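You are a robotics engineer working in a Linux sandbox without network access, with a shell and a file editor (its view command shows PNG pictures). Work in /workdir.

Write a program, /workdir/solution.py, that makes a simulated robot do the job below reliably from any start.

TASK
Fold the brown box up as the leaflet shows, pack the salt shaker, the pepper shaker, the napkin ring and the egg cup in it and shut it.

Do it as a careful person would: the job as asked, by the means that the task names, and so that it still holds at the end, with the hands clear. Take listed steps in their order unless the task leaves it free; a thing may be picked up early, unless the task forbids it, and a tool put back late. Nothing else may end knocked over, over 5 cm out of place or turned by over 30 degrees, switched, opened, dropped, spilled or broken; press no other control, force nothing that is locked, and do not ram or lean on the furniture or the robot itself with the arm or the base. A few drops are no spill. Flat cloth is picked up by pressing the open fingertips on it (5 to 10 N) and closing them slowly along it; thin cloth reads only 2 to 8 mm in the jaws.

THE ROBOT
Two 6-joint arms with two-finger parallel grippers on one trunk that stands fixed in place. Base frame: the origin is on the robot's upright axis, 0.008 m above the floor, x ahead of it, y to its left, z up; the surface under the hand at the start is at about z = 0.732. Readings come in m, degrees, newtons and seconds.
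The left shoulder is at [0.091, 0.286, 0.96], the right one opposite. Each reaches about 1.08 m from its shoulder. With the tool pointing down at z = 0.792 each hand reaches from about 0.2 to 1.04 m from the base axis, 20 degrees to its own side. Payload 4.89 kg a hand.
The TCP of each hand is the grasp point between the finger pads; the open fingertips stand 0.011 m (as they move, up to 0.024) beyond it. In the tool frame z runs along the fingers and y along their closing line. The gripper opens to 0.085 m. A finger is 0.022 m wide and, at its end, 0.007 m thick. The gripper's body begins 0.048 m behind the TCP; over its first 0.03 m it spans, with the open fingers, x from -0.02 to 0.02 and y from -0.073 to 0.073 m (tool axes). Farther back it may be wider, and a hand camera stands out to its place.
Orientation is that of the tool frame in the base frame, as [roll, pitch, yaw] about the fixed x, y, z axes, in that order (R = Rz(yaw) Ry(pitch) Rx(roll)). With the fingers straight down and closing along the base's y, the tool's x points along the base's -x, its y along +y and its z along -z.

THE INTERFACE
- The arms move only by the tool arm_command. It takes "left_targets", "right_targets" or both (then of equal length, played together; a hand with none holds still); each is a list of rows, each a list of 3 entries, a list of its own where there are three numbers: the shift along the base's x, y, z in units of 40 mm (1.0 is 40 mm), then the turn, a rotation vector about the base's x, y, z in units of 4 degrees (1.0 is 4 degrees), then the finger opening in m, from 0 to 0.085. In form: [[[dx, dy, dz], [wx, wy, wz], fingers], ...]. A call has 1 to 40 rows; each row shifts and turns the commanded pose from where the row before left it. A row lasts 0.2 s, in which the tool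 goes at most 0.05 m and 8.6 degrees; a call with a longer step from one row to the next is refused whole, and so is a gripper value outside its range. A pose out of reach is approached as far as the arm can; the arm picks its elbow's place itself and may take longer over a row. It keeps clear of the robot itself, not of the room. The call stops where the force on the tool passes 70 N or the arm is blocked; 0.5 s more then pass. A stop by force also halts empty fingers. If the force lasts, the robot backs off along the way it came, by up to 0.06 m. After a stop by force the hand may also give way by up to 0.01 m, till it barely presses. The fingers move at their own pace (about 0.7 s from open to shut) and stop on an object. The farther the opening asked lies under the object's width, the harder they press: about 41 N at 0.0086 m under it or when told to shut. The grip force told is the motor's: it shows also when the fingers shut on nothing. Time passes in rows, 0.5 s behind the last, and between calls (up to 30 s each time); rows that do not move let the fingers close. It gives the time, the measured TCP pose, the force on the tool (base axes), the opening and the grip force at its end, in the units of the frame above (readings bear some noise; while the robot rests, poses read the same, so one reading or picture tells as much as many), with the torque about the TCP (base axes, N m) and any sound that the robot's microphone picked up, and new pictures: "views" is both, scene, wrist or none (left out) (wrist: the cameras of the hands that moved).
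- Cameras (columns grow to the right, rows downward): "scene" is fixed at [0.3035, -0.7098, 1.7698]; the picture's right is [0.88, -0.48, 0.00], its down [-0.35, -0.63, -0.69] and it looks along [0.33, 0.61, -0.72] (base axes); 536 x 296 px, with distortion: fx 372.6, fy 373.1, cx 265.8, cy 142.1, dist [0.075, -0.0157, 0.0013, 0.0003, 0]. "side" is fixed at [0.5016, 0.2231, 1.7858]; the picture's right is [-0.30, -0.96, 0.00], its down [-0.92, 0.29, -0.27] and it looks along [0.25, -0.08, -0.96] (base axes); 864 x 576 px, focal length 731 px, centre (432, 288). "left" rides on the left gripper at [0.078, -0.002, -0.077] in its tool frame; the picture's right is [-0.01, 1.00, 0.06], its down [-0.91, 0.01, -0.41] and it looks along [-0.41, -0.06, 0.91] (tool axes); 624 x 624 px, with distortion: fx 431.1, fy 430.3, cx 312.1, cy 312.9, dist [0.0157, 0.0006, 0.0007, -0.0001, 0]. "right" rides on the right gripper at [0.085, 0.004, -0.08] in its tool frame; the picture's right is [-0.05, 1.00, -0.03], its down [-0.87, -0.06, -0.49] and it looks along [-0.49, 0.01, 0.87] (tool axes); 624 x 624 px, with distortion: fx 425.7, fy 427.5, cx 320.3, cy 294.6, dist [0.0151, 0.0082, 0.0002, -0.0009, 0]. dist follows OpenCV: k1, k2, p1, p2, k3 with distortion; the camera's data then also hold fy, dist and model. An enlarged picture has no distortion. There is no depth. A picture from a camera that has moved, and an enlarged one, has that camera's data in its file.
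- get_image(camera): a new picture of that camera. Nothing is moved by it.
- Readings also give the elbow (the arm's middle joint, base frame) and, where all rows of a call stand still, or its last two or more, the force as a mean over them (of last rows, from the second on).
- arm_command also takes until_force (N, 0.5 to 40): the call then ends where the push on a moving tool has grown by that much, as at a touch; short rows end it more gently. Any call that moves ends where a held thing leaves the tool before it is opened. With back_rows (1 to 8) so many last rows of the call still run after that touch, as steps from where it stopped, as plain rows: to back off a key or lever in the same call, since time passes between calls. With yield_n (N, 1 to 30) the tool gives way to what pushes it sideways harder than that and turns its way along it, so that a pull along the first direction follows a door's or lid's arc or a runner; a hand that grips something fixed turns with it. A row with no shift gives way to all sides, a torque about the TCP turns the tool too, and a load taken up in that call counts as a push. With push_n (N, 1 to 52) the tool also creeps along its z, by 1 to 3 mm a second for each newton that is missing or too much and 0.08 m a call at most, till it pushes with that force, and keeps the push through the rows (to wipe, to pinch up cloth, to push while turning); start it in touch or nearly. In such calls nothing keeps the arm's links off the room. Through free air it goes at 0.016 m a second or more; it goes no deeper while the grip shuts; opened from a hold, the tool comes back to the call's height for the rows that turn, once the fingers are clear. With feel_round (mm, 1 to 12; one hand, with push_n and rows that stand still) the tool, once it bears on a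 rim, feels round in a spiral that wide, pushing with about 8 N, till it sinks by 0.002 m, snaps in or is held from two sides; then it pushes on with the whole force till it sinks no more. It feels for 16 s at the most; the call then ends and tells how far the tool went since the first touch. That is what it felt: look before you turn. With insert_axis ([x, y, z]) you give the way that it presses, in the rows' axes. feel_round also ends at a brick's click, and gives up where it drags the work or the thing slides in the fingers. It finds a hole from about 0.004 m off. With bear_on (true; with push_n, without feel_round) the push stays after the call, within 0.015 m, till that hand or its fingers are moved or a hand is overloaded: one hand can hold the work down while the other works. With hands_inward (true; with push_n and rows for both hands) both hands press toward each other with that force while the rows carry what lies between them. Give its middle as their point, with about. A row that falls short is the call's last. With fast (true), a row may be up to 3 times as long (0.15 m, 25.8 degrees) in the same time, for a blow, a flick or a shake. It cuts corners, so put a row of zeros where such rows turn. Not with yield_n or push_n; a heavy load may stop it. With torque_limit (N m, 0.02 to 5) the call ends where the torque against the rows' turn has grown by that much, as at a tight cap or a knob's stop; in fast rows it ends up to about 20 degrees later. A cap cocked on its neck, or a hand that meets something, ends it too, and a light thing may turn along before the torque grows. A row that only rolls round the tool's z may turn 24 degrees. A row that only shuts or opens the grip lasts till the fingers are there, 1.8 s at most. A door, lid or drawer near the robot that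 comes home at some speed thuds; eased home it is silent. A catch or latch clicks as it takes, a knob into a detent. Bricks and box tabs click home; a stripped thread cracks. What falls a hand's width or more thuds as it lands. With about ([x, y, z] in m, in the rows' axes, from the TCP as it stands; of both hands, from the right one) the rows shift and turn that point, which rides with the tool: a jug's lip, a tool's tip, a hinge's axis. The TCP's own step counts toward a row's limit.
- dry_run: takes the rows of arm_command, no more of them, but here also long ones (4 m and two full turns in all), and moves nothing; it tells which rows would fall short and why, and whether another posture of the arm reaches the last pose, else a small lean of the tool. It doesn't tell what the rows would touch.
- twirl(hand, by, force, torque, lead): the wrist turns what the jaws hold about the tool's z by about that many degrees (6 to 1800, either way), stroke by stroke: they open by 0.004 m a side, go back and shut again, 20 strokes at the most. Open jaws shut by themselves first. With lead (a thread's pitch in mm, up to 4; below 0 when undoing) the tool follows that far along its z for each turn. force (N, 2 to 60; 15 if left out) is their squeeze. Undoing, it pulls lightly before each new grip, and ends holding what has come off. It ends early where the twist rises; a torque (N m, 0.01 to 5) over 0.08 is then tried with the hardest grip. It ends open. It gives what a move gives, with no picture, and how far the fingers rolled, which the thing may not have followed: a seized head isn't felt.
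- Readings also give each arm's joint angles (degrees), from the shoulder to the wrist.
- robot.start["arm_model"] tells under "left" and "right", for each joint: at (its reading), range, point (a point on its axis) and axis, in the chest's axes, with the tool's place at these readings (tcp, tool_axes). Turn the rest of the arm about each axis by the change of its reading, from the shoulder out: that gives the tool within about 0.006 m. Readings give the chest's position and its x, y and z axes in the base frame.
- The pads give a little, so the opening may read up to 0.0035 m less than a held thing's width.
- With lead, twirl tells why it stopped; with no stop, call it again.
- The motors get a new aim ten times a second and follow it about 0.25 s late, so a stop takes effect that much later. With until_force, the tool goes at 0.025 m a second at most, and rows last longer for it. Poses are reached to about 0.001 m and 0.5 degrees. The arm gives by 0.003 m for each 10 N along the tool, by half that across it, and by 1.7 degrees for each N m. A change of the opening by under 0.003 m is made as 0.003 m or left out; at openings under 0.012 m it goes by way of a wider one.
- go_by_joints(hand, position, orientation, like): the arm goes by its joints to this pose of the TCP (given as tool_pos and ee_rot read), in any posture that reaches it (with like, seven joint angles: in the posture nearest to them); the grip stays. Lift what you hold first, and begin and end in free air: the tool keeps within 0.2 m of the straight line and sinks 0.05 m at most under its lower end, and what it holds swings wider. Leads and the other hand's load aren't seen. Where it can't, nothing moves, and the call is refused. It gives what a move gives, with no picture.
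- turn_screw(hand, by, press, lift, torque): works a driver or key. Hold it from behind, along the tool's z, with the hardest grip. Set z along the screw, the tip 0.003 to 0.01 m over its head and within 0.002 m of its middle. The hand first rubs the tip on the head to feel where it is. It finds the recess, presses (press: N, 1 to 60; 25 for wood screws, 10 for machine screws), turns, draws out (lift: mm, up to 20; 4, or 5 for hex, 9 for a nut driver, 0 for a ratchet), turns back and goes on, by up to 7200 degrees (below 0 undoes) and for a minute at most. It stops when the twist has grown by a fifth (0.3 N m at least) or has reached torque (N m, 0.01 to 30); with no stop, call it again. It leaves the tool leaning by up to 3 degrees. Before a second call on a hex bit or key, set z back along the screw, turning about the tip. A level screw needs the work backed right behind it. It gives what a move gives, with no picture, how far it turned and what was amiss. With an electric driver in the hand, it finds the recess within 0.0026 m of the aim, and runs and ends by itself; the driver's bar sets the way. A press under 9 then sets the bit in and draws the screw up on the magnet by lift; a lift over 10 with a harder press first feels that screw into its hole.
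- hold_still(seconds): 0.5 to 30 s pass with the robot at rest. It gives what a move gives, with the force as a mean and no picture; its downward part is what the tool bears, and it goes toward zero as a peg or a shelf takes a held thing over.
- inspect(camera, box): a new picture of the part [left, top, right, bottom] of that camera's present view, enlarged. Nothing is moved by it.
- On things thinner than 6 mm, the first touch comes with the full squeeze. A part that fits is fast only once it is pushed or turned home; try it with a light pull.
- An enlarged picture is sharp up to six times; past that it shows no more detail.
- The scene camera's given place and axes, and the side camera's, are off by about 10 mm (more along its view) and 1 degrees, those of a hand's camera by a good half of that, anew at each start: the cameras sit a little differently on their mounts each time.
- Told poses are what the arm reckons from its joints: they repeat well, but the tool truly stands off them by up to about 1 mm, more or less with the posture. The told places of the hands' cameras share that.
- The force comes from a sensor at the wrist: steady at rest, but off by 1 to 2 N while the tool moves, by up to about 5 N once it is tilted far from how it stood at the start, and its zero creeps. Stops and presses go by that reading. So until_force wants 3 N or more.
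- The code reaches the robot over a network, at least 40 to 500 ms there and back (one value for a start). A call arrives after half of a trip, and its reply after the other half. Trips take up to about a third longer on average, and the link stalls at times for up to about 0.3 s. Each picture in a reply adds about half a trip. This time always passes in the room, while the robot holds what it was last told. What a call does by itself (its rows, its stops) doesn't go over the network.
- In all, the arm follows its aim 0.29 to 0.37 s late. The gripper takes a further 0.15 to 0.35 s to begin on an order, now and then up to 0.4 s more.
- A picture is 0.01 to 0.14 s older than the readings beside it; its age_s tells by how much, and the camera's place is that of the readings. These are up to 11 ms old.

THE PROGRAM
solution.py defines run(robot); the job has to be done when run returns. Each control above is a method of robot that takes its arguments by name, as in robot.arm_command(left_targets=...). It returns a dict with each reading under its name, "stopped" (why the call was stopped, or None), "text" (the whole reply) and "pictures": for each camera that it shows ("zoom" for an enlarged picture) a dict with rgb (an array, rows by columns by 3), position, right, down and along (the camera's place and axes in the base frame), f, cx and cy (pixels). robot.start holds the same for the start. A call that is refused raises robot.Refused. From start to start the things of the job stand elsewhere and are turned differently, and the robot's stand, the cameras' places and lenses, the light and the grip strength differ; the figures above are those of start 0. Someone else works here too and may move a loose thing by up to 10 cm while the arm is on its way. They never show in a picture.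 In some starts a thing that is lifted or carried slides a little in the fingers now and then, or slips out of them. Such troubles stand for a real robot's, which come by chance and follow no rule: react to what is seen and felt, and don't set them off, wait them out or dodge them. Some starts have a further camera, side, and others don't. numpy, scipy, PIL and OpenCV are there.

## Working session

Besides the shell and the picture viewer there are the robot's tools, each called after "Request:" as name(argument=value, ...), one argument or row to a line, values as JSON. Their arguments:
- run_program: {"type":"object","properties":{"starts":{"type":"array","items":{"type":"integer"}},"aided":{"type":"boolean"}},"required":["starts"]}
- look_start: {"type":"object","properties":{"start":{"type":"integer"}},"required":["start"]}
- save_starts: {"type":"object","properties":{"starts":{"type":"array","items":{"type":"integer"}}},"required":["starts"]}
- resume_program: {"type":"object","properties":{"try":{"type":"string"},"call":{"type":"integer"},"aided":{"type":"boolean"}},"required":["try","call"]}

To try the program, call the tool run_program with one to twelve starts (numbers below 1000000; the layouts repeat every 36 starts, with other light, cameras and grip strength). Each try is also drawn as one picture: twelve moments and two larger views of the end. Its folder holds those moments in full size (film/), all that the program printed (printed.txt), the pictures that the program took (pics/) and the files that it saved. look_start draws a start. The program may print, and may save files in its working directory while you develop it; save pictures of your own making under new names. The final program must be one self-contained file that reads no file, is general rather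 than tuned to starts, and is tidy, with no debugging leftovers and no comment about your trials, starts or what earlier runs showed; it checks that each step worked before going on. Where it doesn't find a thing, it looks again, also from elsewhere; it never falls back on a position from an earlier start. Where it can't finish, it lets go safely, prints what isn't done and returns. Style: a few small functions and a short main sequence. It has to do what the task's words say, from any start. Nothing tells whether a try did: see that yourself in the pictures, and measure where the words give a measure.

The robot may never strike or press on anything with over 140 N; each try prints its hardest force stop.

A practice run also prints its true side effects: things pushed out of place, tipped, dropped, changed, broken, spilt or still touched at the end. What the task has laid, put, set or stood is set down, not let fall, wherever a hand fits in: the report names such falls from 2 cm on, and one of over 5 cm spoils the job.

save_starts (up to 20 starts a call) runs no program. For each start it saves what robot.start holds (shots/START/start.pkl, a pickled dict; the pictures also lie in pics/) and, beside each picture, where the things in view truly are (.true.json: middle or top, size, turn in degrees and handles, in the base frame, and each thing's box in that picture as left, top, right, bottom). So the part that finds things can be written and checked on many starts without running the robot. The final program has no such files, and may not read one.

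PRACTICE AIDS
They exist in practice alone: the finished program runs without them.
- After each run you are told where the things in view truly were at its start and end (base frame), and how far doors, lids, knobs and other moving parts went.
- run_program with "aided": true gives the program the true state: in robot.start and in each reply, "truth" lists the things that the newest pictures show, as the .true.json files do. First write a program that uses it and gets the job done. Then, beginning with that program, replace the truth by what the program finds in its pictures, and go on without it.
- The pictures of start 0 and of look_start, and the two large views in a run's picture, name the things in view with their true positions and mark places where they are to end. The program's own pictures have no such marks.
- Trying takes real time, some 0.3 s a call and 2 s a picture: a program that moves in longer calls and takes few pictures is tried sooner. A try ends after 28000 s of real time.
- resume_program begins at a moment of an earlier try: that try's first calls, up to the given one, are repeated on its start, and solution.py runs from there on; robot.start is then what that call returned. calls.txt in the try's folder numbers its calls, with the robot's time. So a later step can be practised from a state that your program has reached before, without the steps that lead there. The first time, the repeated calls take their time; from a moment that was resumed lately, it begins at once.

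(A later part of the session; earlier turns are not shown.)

```bash
cd /workdir && wc -l src/*.py && cat src/a_core.py
```

```text
  191 src/a_core.py
  202 src/b_vision.py
  201 src/c_place.py
  284 src/d_fold.py
  217 src/e_pack.py
   29 src/f_main.py
 1124 total
"""Folds a mailer box from its flat blank, packs four table things in it and shuts it.

Lengths are in mm, angles in degrees and forces in N. The box's frame lies on the table under the
middle of its floor, with x toward its front wall.
"""
import re
from collections import namedtuple
from contextlib import suppress

import cv2
import numpy as np
from scipy import ndimage
from scipy.optimize import least_squares
from scipy.spatial.transform import Rotation

# The blank: card thickness, creases of the floor, and lengths of the panels from their creases.
CARD = 3.2
FLOOR_X, FLOOR_Y, EAR_X, WING_Y = 86.6, 91.5, 83.2, 87
WALL, WALL_TOP, LID, WING, FLAP = 53.1, 6.7, 163, 45, 44.4
HALF_OUTLINE = [(196.5, 33), (199, 34), (199, 67), (196.5, 68), (196.5, 87), (146.4, 90), (139.7, 90), (139.7, 93),
                (141.8, 94.5), (141.8, 133), (121.8, 143), (83.2, 143), (83.2, 144.8), (-83.2, 144.8), (-83.2, 143),
                (-121.8, 143), (-141.8, 133), (-141.8, 94.5), (-139.6, 93), (-139.6, 87), (-144.6, 87), (-146.6, 96),
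                (-152.6, 105), (-161.6, 114), (-174.6, 123), (-194.6, 132), (-278.6, 132), (-296.6, 87), (-302.6, 87),
                (-302.6, 83), (-347, 72)]
BLANK = [np.array([(x, y, 2.7) for x, y in HALF_OUTLINE] + [(x, -y, 2.7) for x, y in HALF_OUTLINE[::-1]])]
RIM = [(-83.2, 92.8), (88.2, 92.8), (88.2, -92.8), (-83.2, -92.8)]
TRAY = [np.array([(*corner, 0.5) for corner in RIM])] + [
    np.array([(*a, 0.5), (*b, 0.5), (*b, 55), (*a, 55)]) for a, b in zip(RIM, RIM[1:] + RIM[:1])]
BEHIND_TRAY = [np.array([(-80, 80, 0), (-365, 80, 0), (-365, -80, 0), (-80, -80, 0)], float)]

Pose = namedtuple("Pose", "tip axes gap")  # middle of the fingertips, tool axes, jaw opening


class Failed(Exception):
    """A step did not work and could not be put right."""


# ---------------------------------------------------------------- geometry

def vec(*values):
    return np.array(values, float)


def unit(angle):
    return vec(np.cos(np.radians(angle)), np.sin(np.radians(angle)))


def turn(axis, angle):
    return Rotation.from_euler(axis, angle, degrees=True).as_matrix()


def hand(camera, lean=0, toward=0):
    """Tool axes with the fingers down, the camera on one heading and the wrist leant toward another."""
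    return turn("z", toward) @ turn("y", lean) @ turn("z", camera - toward) @ np.diag([1.0, -1, -1])


def tip_length(gap):
    """How far the fingertips stand beyond the TCP at this opening."""
    return np.sqrt(57.5 ** 2 - (gap / 2 - 5.7) ** 2) - 33


class Frame:
    """A level frame, given in the robot's base frame."""

    def __init__(self, x=0, y=0, z=0, yaw=0):
        self.origin, self.yaw, self.axes = vec(x, y, z), yaw, turn("z", yaw)

    def out(self, points):
        return np.asarray(points, float) @ self.axes.T + self.origin

    def into(self, points):
        return (points - self.origin) @ self.axes

    def child(self, x, y, yaw=0):
        return Frame(*self.out((x, y, 0)), self.yaw + yaw)

    def pose(self, tip, axes, gap):
        return Pose(self.out(tip), self.axes @ axes, gap)


# ---------------------------------------------------------------- arms

class Rig:
    """The robot with its newest readings."""

    def __init__(self, robot):
        self.robot, self.state, self.clicked = robot, robot.start, False
        self.left, self.right = self.arms = Arm(self, "left", 1), Arm(self, "right", -1)

    def other(self, arm):
        return self.right if arm is self.left else self.left

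    def move(self, paths, step=40, **options):
        """Plays equally long lists of poses, one for each arm; returns whether until_force ended the move."""
        rows, legs = {arm: [] for arm in paths}, []
        for leg, goals in enumerate(zip(*paths.values())):
            count = max(arm.rows_needed(goal, step) for arm, goal in zip(paths, goals))
            legs += [leg] * count
            for arm, goal in zip(paths, goals):
                rows[arm] += arm.rows_to(goal, count)
        for first in range(0, len(legs), 40):
            self.state = self.robot.arm_command(
                **{arm.name + "_targets": rows[arm][first:first + 40] for arm in paths}, **options)
            self.clicked |= "click" in self.state["text"]
            stopped = self.state["stopped"]
            if not stopped:
                continue
            for arm in paths:
                arm.resync()
            if "left the tool" in stopped:
                row = re.search(r"row (\d+)", stopped)
                leg = legs[:first + (int(row[1]) if row else 40)][-1]
                return self.move({arm: path[leg:] for arm, path in paths.items()}, step, **options)
            if "until_force" not in options:
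                raise Failed("a hand ran into something")
            return True
        if "out of reach" in self.state["text"] and any(
                np.linalg.norm(arm.measured().tip - arm.aim.tip) > 8 for arm in paths):
            raise Failed("a hand does not reach where it has to go")
        return False

    def wait(self, seconds):
        self.state = self.robot.hold_still(seconds=seconds)


class Arm:
    """One arm with its commanded pose and what is known of its camera."""

    def __init__(self, rig, name, side):
        self.rig, self.name, self.side = rig, name, side
        self.shoulder = vec(60, 420 * side, 960)
        self.aim = self.measured()
        self.mount_error = np.zeros(7)  # shift, turn and focal scale, in the camera's axes
        self.table_colour, self.card_red = None, None

    def measured(self):
        state = self.rig.state
        axes = turn("xyz", state[self.name + "_ee_rot"])
        gap = float(np.clip(state[self.name + "_width"] * 1000, 0, 85))
        return Pose(vec(*state[self.name + "_tool_pos"]) * 1000 + axes[:, 2] * tip_length(gap), axes, gap)

    def force(self):
        return vec(*self.rig.state[self.name + "_force"])

    def resync(self):
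        tip, axes, gap = self.measured()
        self.aim = Pose(tip + axes[:, 2] * (tip_length(self.aim.gap) - tip_length(gap)), axes, self.aim.gap)

    def rows_needed(self, goal, step):
        angle = np.degrees(Rotation.from_matrix(goal.axes @ self.aim.axes.T).magnitude())
        way = np.linalg.norm(goal.tip - self.aim.tip)
        return int(max(way / step, angle / 8, abs(goal.gap - self.aim.gap) / 25) - 1e-6) + 1

    def rows_to(self, goal, count):
        """Rows that take the fingertips straight to the goal, which becomes the commanded pose."""
        start, self.aim = self.aim, goal
        spin = Rotation.from_matrix(goal.axes @ start.axes.T).as_rotvec()
        along = Rotation.from_rotvec(np.linspace(0, spin, count + 1)).apply(start.axes[:, 2])
        lengths = tip_length(np.linspace(start.gap, goal.gap, count + 1))
        tcp = np.linspace(start.tip, goal.tip, count + 1) - along * lengths[:, None]
        return [[(shift / 40).tolist(), (np.degrees(spin) / count / 4).tolist(), float(goal.gap) / 1000]
                for shift in np.diff(tcp, axis=0)]

    def go(self, *poses, **options):
        return self.rig.move({self: poses}, **options)

    def shift(self, by, **options):
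        return self.go(self.aim._replace(tip=self.aim.tip + by), **options)

    def set_gap(self, gap):
        self.go(*[self.aim._replace(gap=gap)] * 3)
        return self.measured().gap

    def look(self):
        return View(self, self.rig.robot.get_image(camera=self.name)["pictures"][self.name])

    def wrist(self, tip, axes):
        """Where the forearm ends for these fingertip places, and how far that is from the shoulder."""
        centre = tip - 262 * axes[:, 2] - self.shoulder
        heading = (np.arctan2(centre[..., 1], centre[..., 0])
                   + self.side * np.arcsin(134 / np.hypot(centre[..., 0], centre[..., 1])))
        across = np.stack([-np.sin(heading), np.cos(heading), 0 * heading], -1)
        ahead = np.cross(axes[:, 2], across)
        end = centre + self.side * 134 * across - 100 * ahead / np.linalg.norm(ahead, axis=-1, keepdims=True)
        return end + self.shoulder, np.linalg.norm(end, axis=-1)


def raised(pose, by):
    return pose._replace(tip=pose.tip + (0, 0, by))
```

```bash
cd /workdir && cat src/b_vision.py
```

```text
# ---------------------------------------------------------------- seeing the table and the box

CELL = 5
GRID = np.stack(np.meshgrid(np.arange(100, 1300, CELL), np.arange(-650, 950, CELL), indexing="ij"), -1).astype(float)


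def level(points, z):
    return np.concatenate([points[..., :2], np.full(points.shape[:-1] + (1,), z)], -1)


def lookup(chart, points):
    """Values of a chart over GRID at these places."""
    cells = np.moveaxis((points[..., :2] - GRID[0, 0]) / CELL, -1, 0)
    return ndimage.map_coordinates(chart, cells, order=1, mode="nearest")


class View:
    """A picture of a hand's camera, its colours taken relative to the table's."""

    def __init__(self, arm, picture):
        self.arm, self.picture = arm, picture
        self.axes = np.array([picture[key] for key in ("right", "down", "along")]).T
        self.place = vec(*picture["position"]) * 1000
        red, green, blue = np.log(cv2.GaussianBlur(np.float32(picture["rgb"]), (0, 0), 1.2) + 4).transpose(2, 0, 1)
        colour = np.dstack([red - green, blue - green, green])
        self.colour = (colour - self.table_colour(colour[::4, ::4].reshape(-1, 3))).transpose(2, 0, 1)
        red, blue, light = self.colour
        self.warmth = np.expm1(red) * np.exp(light)
        self.masks = {"table": (abs(red) < 0.11) & (abs(blue) < 0.13) & (light > -0.7),
                      "card": (red > 0.2) & (red - blue > 0.3) & (blue > -0.42) & (light > -0.75)}

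    def thing_mask(self, name):
        """Pixels of the thing's colour: cream, leaf green, reddish brown or yellow."""
        red, blue, light = self.colour
        redness = red / self.arm.card_red
        mask = {"salt shaker": (abs(redness - 0.62) < 0.22) & (blue > -0.1) & (light > -0.1),
                "pepper shaker": (red < 0.15) & (red + blue < -0.25),
                "napkin ring": (redness > 1.3) & (blue > 0.05 - red),
                "egg cup": (redness > 0.7) & (blue < -0.1 - red) & (light > -0.9)}[name]
        return cv2.medianBlur(np.uint8(mask), 5)

    def table_colour(self, colours):
        colours = colours[colours[:, 2] > np.median(colours[:, 2]) - 0.5]
        if self.arm.table_colour is None:
            greenness = -colours[:, 0] - colours[:, 1]
            self.arm.table_colour = np.median(colours[greenness > np.percentile(greenness, 90) - 0.1], 0)
        alike = np.linalg.norm(colours[:, :2] - self.arm.table_colour[:2], axis=1) < 0.1
        return np.median(colours[alike], 0) if alike.sum() > 300 else self.arm.table_colour

    def project(self, points):
        picture, error = self.picture, self.arm.mount_error
        seen = ((points - self.place) @ self.axes + error[:3]) @ turn("xyz", error[3:6]) * (1, 1, 1 + error[6])
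        x, y = np.moveaxis(np.clip(seen[..., :2] / np.maximum(seen[..., 2:], 1), -1.2, 1.2), -1, 0)
        k1, k2, p1, p2, k3 = picture.get("dist", np.zeros(5))
        r = x * x + y * y
        gain = 1 + r * (k1 + r * (k2 + r * k3)) + 2 * (p1 * y + p2 * x)
        return np.stack([picture["f"] * (x * gain + p2 * r) + picture["cx"],
                         picture.get("fy", picture["f"]) * (y * gain + p1 * r) + picture["cy"]], -1)

    def sample(self, image, points):
        """The image's values where these points show, and 0 for those outside it."""
        pixels = np.moveaxis(self.project(points)[..., ::-1], -1, 0)
        return ndimage.map_coordinates(np.float32(image), pixels, order=1)

    def cast(self, points, z):
        """Where the lines of sight through these points meet the height z."""
        return self.place + (points - self.place) * (self.place[2] - z) / (self.place[2] - points[..., 2:])

    def silhouette(self, shape, box, cell):
        """The part of the table that the shape hides, as a square chart centred on the box."""
        half = round(380 / cell)
        chart = np.zeros((2 * half + 1, 2 * half + 1), np.uint8)
        for panel in shape:
            corners = (self.cast(box.out(panel), box.origin[2]) - box.origin)[:, 1::-1] / cell + half
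            cv2.fillPoly(chart, [np.int32(corners * 16)], 1, shift=4)
        return chart


def chart_of(views, kind, z):
    """In how many views each cell of GRID shows this kind of surface."""
    return sum(view.sample(view.masks[kind], level(GRID, z)) for view in views)


def find_table(views, z):
    """The frame of the table's near corner at the wall, with x along the wall."""
    top = ndimage.binary_opening(chart_of(views, "table", z) > 0.5, np.ones((3, 3)))
    labels, _ = ndimage.label(top)
    cells = GRID[top & (np.bincount(labels.ravel())[labels] > 1000)]
    outline = cv2.convexHull(np.float32(cells))[:, 0]
    rim = np.concatenate([np.linspace(a, b, int(np.linalg.norm(b - a) / CELL))
                          for a, b in zip(outline, np.roll(outline, 1, 0))])

    def corner(yaw):
        x, y, _ = Frame(yaw=yaw).into(level(rim, z)).T
        support = np.exp((x.min() - x) / 8).sum() + np.exp((y - y.max()) / 8).sum()
        return support, Frame(z=z, yaw=yaw).child(x.min(), y.max())
    return max(map(corner, np.arange(-30, 30, 0.5)), key=lambda found: found[0])[1]


def search_box(views, shape, near, yaws, table):
    """The pose in which the shape covers the most card and the least bare table."""
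    z = near.origin[2]
    x, y, _ = np.moveaxis(table.into(level(GRID, z)), -1, 0)
    votes = np.clip(chart_of(views, "card", z) - chart_of(views, "table", z), -1, 1) * (x > 0) * (y < 0)

    def best_place(yaw):
        outline = views[0].silhouette(shape, Frame(*near.origin, yaw), CELL)
        score = cv2.filter2D(np.float32(votes), -1, np.float32(outline), borderType=cv2.BORDER_CONSTANT)
        return score.max(), Frame(*GRID.reshape(-1, 2)[score.argmax()], z, yaw)
    return max(map(best_place, yaws), key=lambda found: found[0])[1]


def match_edges(view, shape, box, reach):
    """Points of the shape's outline, the card's edges found near them and their normals in the picture."""
    z = box.origin[2]
    sides = [np.linspace(a, b, int(np.linalg.norm(b - a) / 5) + 2)[1:]
             for panel in shape for a, b in zip(panel, np.roll(panel, 1, 0))]
    points = box.out(np.concatenate([side[:-1] for side in sides]))
    feet = view.cast(points, z)
    along = view.cast(box.out(np.concatenate([side[1:] for side in sides])), z) - feet
    along /= np.linalg.norm(along, axis=1, keepdims=True) + 1e-9
    normals = np.cross(along, (0, 0, 1))
    outline = view.silhouette(shape, box, 1).astype(int)
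    behind, ahead = (ndimage.map_coordinates(outline, (feet + d * normals - box.origin)[:, :2].T + 380, order=0)
                     for d in (-3, 3))
    normals *= (behind - ahead)[:, None]
    rays = feet[:, None] + normals[:, None] * np.arange(-reach - 5, reach + 5.1, 0.5)[:, None]
    card, table = (view.sample(view.masks[kind], rays) > 0.5 for kind in ("card", "table"))
    valid = card[:, :-20] & table[:, 20:]
    fall = -ndimage.gaussian_filter1d(view.sample(view.warmth, rays), 1.5, order=1)
    kept = np.flatnonzero(valid.any(1))
    window = kept[:, None], (fall[:, 10:-10] * valid)[kept].argmax(1)[:, None] + np.arange(5, 16)
    weights = np.maximum(fall[window], 1e-6)[..., None] ** 2
    found = (rays[window] * weights).sum(1) / weights.sum(1)
    pixels = view.project(found)
    across = (view.project(found + along[kept]) - pixels)[:, ::-1] * (1, -1)
    return points[kept], pixels, across / np.linalg.norm(across, axis=1, keepdims=True)


def fit_box(views, shape, box, height_doubt=0.01, mount_doubt=0.001):
    """Lays the shape's outline on the card's edges; with doubts, also finds the table's height and the
    cameras' true mounts. Returns the box and how many points of its outline were matched."""
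    arms = list(dict.fromkeys(view.arm for view in views))
    start = np.concatenate([box.origin, [box.yaw]] + [arm.mount_error for arm in arms])
    doubt = vec(50, 50, height_doubt, 20, *np.tile(vec(4, 4, 10, 0.6, 0.6, 0.6, 0.015) * mount_doubt, len(arms)))

    def adopt(change):
        values = start + change * doubt
        for arm, error in zip(arms, values[4:].reshape(-1, 7)):
            arm.mount_error = error
        return Frame(*values[:4])

    def misses(change):
        trial = adopt(change)
        off = np.concatenate([((view.project(trial.out(box.into(points))) - pixels) * normals).sum(1)
                              for view, (points, pixels, normals) in zip(views, matches)])
        return np.concatenate([change, off / (1 + (4 * off / reach) ** 2) ** 0.25])
    change = np.zeros(len(start))
    for reach in (16, 8, 3):
        matches = [match_edges(view, shape, box, reach) for view in views]
        result = least_squares(misses, change, max_nfev=15)
        change = result.x
        box = adopt(change)
    return box, int((abs(result.fun[len(start):]) < 1.35).sum())


# ---------------------------------------------------------------- seeing the things

THINGS = {"salt shaker": 26, "pepper shaker": 23, "napkin ring": 20, "egg cup": 33}  # heights of their seen middles


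def blobs(view, name, z):
    """A chart of how well each cell shows a small patch of the thing's colour."""
    own = view.sample(view.thing_mask(name), level(GRID, z))
    own = (own + ndimage.grey_closing(own, 7)) / 2
    labels, _ = ndimage.label(ndimage.gaussian_filter(own, 1.5) > 0.3)
    own *= np.bincount(labels.ravel())[labels] * CELL ** 2 < 6000
    return ndimage.gaussian_filter(own, 2.5) - ndimage.gaussian_filter(own, 7)


def blob_middle(view, name, middle):
    offsets = level(np.moveaxis(np.mgrid[-32:33, -32:33], 0, -1), 0)
    for _ in range(3):
        own = ndimage.binary_opening(view.sample(view.thing_mask(name), middle + offsets) > 0.5, np.ones((3, 3)))
        own &= np.linalg.norm(offsets, axis=-1) < 32
        if own.sum() > 50:
            hull = cv2.moments(cv2.convexHull(np.float32(offsets[own, :2])))
            middle = middle + vec(hull["m10"], hull["m01"], 0) / hull["m00"]
    return middle


def find_thing(views, name, table_z, likely):
    """The thing's foot, given a chart of how likely each place is, or None if these views do not show it."""
    z = table_z + THINGS[name]
    scores = [blobs(view, name, z) for view in views]
    if name == "napkin ring":  # the gleam inside the egg cup has its colour
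        scores = [score * (blobs(view, "egg cup", z) < 0.15) for view, score in zip(views, scores)]
    cell = np.unravel_index((sum(scores) * likely).argmax(), likely.shape)
    found = [blob_middle(view, name, vec(*GRID[cell], z)) for view, score in zip(views, scores) if score[cell] > 0.2]
    return level(np.median(found, 0), table_z) if found else None
```

```bash
cd /workdir && cat src/c_place.py src/f_main.py
```

```text
# ---------------------------------------------------------------- the work place

REACH, FULL_REACH = 795, 812  # from the shoulder to the forearm's end, with the elbow bent and nearly straight
TRUNK = 165  # how far the trunk stands out at the table's height


def survey(rig, ahead=0):
    """Both cameras' views of the whole table."""
    views = []
    for x, y, camera in ((420, 190, 180), (480, 190, 265), (720, 130, 220), (600, 170, 90)):
        rig.move({arm: [Pose(vec(x + ahead, y * arm.side, 1120), hand(camera * arm.side), 85)] * 3 for arm in rig.arms})
        views += [arm.look() for arm in rig.arms]
    return views


class Scene:
    """Where the table, the box and the things are, and how much room there is about them."""

    def __init__(self, rig):
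        self.views = [arm.look() for arm in rig.arms] + survey(rig)
        self.read(740, 10)

    def read(self, z, doubt):
        table = find_table(self.views, z)
        box = search_box(self.views, BLANK, table, range(-180, 180, 4), table)
        self.box, matched = fit_box(self.views, BLANK, box, height_doubt=doubt, mount_doubt=1)
        if matched < 200:
            raise Failed("the flat box is not to be seen")
        z = self.box.origin[2]
        self.table = find_table(self.views, z)
        floor = self.box.out(level(np.mgrid[-290:190:10, -80:81:10].reshape(2, -1).T, CARD))
        for arm in {view.arm for view in self.views}:
            reds = np.concatenate([view.sample(view.colour[0], floor) for view in self.views if view.arm is arm])
            arm.card_red = np.median(reds[reds > 0.2])
        x, y, _ = np.moveaxis(self.box.into(level(GRID, z)), -1, 0)
        under_box = (abs(x + 74) < 280) & (abs(y) < np.interp(x, (-305, -285, 148, 150), (95, 152, 152, 98)))
        before_table = self.table.into(level(GRID, z))[..., 0] < 20
        free = ((chart_of(self.views, "table", z) > 0.5) | under_box | before_table) & (GRID[..., 0] > TRUNK)
        fixed = ndimage.binary_opening(~free, np.ones((12, 12)))
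        fixed = ndimage.binary_dilation(fixed, iterations=4, mask=~free)
        self.room = CELL * (ndimage.distance_transform_edt(~fixed) - ndimage.distance_transform_edt(fixed))
        self.open = (self.room > -10) & ~before_table
        self.things = {name: find_thing(self.views, name, z, self.open & ~under_box) for name in THINGS}

    def clearance(self):
        """A chart of the distance to whatever stands on the table."""
        feet = [foot for foot in self.things.values() if foot is not None]
        return np.min([self.room] + [np.linalg.norm(GRID - foot[:2], axis=-1) - 23 for foot in feet], 0)

    def reaches(self, arm, tips, axes, reach=REACH):
        """Whether the arm gets its fingertips to these places with its wrist clear of the wall."""
        wrist, stretch = arm.wrist(np.array(tips), axes)
        return stretch.max() < reach and self.table.into(wrist)[..., 1].max() < -70

    def locate(self, views, shape, rest=()):
        """Finds the box anew; returns how far it is from where it was thought to be."""
        old = self.box
        guess = search_box(views, [*shape, *rest], old, old.yaw + np.arange(-44, 45, 4), self.table)
        self.box, matched = max((fit_box(views, shape, box) for box in (old, guess)), key=lambda fit: fit[1])
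        if matched < 30:
            self.box = old
            raise Failed("the box is lost from sight")
        return np.linalg.norm(self.box.origin - old.origin) + 2 * abs(self.box.yaw - old.yaw)


# ---------------------------------------------------------------- laying the blank out

MIDDLE = -74  # of the blank, along its x
WORK_ZONE = vec((-347, 85), (-200, 235), (60, 235), (200, 165), (265, 110),
                (265, -110), (200, -165), (60, -235), (-200, -235), (-347, -85))


def border(corners):
    return np.concatenate([np.linspace(a, b, int(np.linalg.norm(b - a) / 20) + 1, endpoint=False)
                           for a, b in zip(corners, np.roll(corners, 1, 0))])


def plan_drag(scene):
    """Poses that take the blank, clear of everything, to where it lies lid first with room for both hands."""
    clearance, table = scene.clearance(), scene.table
    here = scene.box.child(MIDDLE, 0)
    steps = [np.arange(min(0, (low - now) // size), max(0, (high - now) // size) + 1)
             for now, low, high, size in ((here.origin[0], 400, 850, 10), (here.origin[1], -250, 300, 10),
                                          (here.yaw, min(here.yaw, 0) - 15, max(here.yaw, 0) + 15, 3))]
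    middles = here.origin + level(10 * np.stack(np.meshgrid(*steps[:2], indexing="ij"), -1), 0)
    toll, to_go = [], []
    for yaw in here.yaw + 3 * steps[2]:
        blank = Frame(yaw=yaw).child(-MIDDLE, 0)
        gap, zone = (lookup(clearance, middles[:, :, None] + blank.out(level(border(outline), 0))).min(-1)
                     for outline in (BLANK[0], WORK_ZONE))
        floor = middles + blank.origin
        depth, side, _ = np.moveaxis(table.into(floor), -1, 0)
        toll.append(1 + (np.maximum(30 - gap, 0) / 6) ** 2 + np.maximum(75 - table.into(middles)[..., 0], 0))
        to_go.append(np.linalg.norm(floor[..., :2] - (560, 0), axis=-1) + 30 * abs(yaw - table.yaw / 2)
                     + 10 * (np.maximum(-zone, 0) + np.maximum(175 - depth, 0) + np.maximum(side + 490, 0)))
    toll, goal = np.dstack(toll), np.dstack(to_go)
    to_go = np.where(goal == goal.min(), 0, 1e9)
    for _ in range(150):
        to_go = np.minimum(to_go, toll + ndimage.grey_erosion(
            to_go, structure=-np.linalg.norm(np.mgrid[-1:2, -1:2, -1:2], axis=0), mode="nearest"))
    moves = np.mgrid[-1:2, -1:2, -1:2].reshape(3, -1).T
    path = [np.array([-int(axis[0]) for axis in steps])]
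    while to_go[tuple(path[-1])] > 0 and len(path) < 150:
        around = np.clip(path[-1] + moves, 0, np.array(to_go.shape) - 1)
        path.append(around[(to_go[tuple(around.T)] + np.linalg.norm(moves, axis=1)).argmin()])
    path = (np.array(path) - path[0]) * vec(10, 10, 3)
    path[1:-1] = (path[:-2] + path[1:-1] + path[2:]) / 3
    return [Frame(*here.origin + (x, y, 0), here.yaw + yaw).child(-MIDDLE, 0) for x, y, yaw in path]


def drag_spots(rig, scene, path):
    """Two spots of the blank, as far apart as may be, that the hands can press on all along the path."""
    clearance = scene.clearance()
    spots = [(x, y * side, CARD) for side in (1, -1)
             for x, y in ((172, 60), (110, 116), (0, 118), (-110, 116), (-235, 108), (-270, 55), (-322, 50), (0, 50))]
    tracks = [np.array([frame.out(spot) for frame in path]) for spot in spots]
    tracks = [track for track in tracks
              if scene.table.into(track)[:, 0].min() > 35 and lookup(clearance, track).min() > 45
              and lookup(scene.room, track).min() > 70]
    lefts, rights = ([track for track in tracks if scene.reaches(arm, [track, track + (0, 0, 90)], hand(180))]
                     for arm in rig.arms)
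    pairs = [(left, right) for left in lefts for right in rights if (left - right)[:, 1].min() > 150]
    return max(pairs, key=lambda pair: np.linalg.norm(pair[0][0] - pair[1][0]), default=None)


def touch(arm, pose, doubt=12):
    """Lowers the hand to the pose till it touches; returns the fingertips' height."""
    arm.go(raised(pose, doubt), step=25)
    if not arm.go(raised(pose, -doubt), step=2, until_force=4):
        raise Failed("there is nothing under the hand")
    return arm.measured().tip[2]


def lift(arm, z):
    arm.shift((0, 0, z - arm.aim.tip[2]), step=25)
    arm.resync()


def look_down(rig, scene, height, camera=180):
    """Both cameras' views of the blank from above it."""
    x, y, z = scene.box.child(MIDDLE / 2, 0).origin
    back, aside = unit(camera) * (0.45 * height - 50)
    rig.move({arm: [Pose(vec(np.clip(x + back, 400, 680), min(y, 60) + arm.side * max(aside, 130), z + height),
                         hand(camera * arm.side), 85)] * 3 for arm in rig.arms})
    return [arm.look() for arm in rig.arms]


def drag(rig, scene, path):
    """Presses both hands' fingertips on the blank and slides it along the first part of the path."""
    for count in (14, 10, 6, 3):
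        tracks = drag_spots(rig, scene, path[:count])
        if tracks:
            break
    else:
        raise Failed("the blank lies where the hands cannot slide it")
    yaws = vec(*(frame.yaw for frame in path[:count]))
    poses = {arm: [Pose(tip, hand(180 + yaw - yaws.mean()), 0) for tip, yaw in zip(track, yaws)]
             for arm, track in zip(rig.arms, tracks)}
    rig.move({arm: [raised(poses[arm][0], 90)] for arm in rig.arms})
    for arm in rig.arms:
        depth = touch(arm, poses[arm][0]) - poses[arm][0].tip[2]
        poses[arm] = [raised(pose, depth - 3.5) for pose in poses[arm]]
    rig.move(poses, step=8)
    rig.move({arm: [raised(arm.aim, 90)] for arm in rig.arms}, step=25)


def feel_height(rig, scene, doubt):
    """The table's height, by touching the blank."""
    spots = [scene.box.out((x, y, CARD)) for x, y in ((0, 0), (0, 70), (0, -70), (-200, 0))]
    for spot in spots:
        for arm in rig.arms:
            if scene.reaches(arm, [spot, spot + (0, 0, 150)], hand(180)):
                above = Pose(spot + (0, 0, 150), hand(180), 0)
                aside = Pose(vec(500, min(spot[1] - 300 * arm.side, 220), above.tip[2] + 100), hand(180), 0)
                rig.move({arm: [above], rig.other(arm): [aside]})
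                z = touch(arm, raised(above, -150), doubt) - CARD
                lift(arm, above.tip[2])
                return z
    raise Failed("the blank is out of reach")


def lay_out(rig, scene):
    """Slides the blank till its lid points at the robot, and measures the cameras' mounts on it."""
    scene.read(feel_height(rig, scene, 38), 0.01)
    for _ in range(14):
        scene.locate(look_down(rig, scene, 330), BLANK)
        path = plan_drag(scene)
        print("at", scene.box.origin, scene.box.yaw, len(path), path[:14][-1].origin, path[:14][-1].yaw)  #D
        if len(path) > 2:
            drag(rig, scene, path)
            continue
        scene.box.origin[2] = scene.table.origin[2] = feel_height(rig, scene, 12)
        views = [view for height, camera in ((150, 180), (150, 90), (350, 90), (350, 180))
                 for view in look_down(rig, scene, height, camera)]
        if scene.locate(views[-2:], BLANK) < 10:
            scene.box, _ = fit_box(views, BLANK, scene.box, mount_doubt=1)
            print("cal", scene.box.origin, scene.box.yaw, *[a.mount_error * ([1] * 6 + [100]) for a in rig.arms])  #D
            return
    raise Failed("the blank does not slide into place")


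# ---------------------------------------------------------------- the job

def give_up(arm):
    """Sets down what the hand may hold, lets go and lifts the hand clear."""
    arm.resync()
    gap = arm.measured().gap
    if gap > arm.aim.gap + 10:
        arm.shift((0, 0, -110), step=3, until_force=4)
    arm.set_gap(min(gap + 12, 85))
    arm.shift((0, 0, 110), step=15)


STEPS = [(lay_out, "laying the blank out"), (fold_tray, "folding the sides and the front wall"),
         (fold_lid, "folding the back wall and the lid"), (pack, "packing"), (shut, "shutting the box")]


def run(robot):
    rig, done = Rig(robot), 0
    try:
        scene = Scene(rig)
        for step, _ in STEPS:
            step(rig, scene)
            done += 1
    except (Failed, robot.Refused) as trouble:
        import traceback; print(traceback.format_exc()[-700:])  #D
        print(f"Stopped: {trouble}. Not done: {', '.join(title for _, title in STEPS[done:])}.")
        for arm in rig.arms:
            with suppress(Failed, robot.Refused):
                give_up(arm)
```

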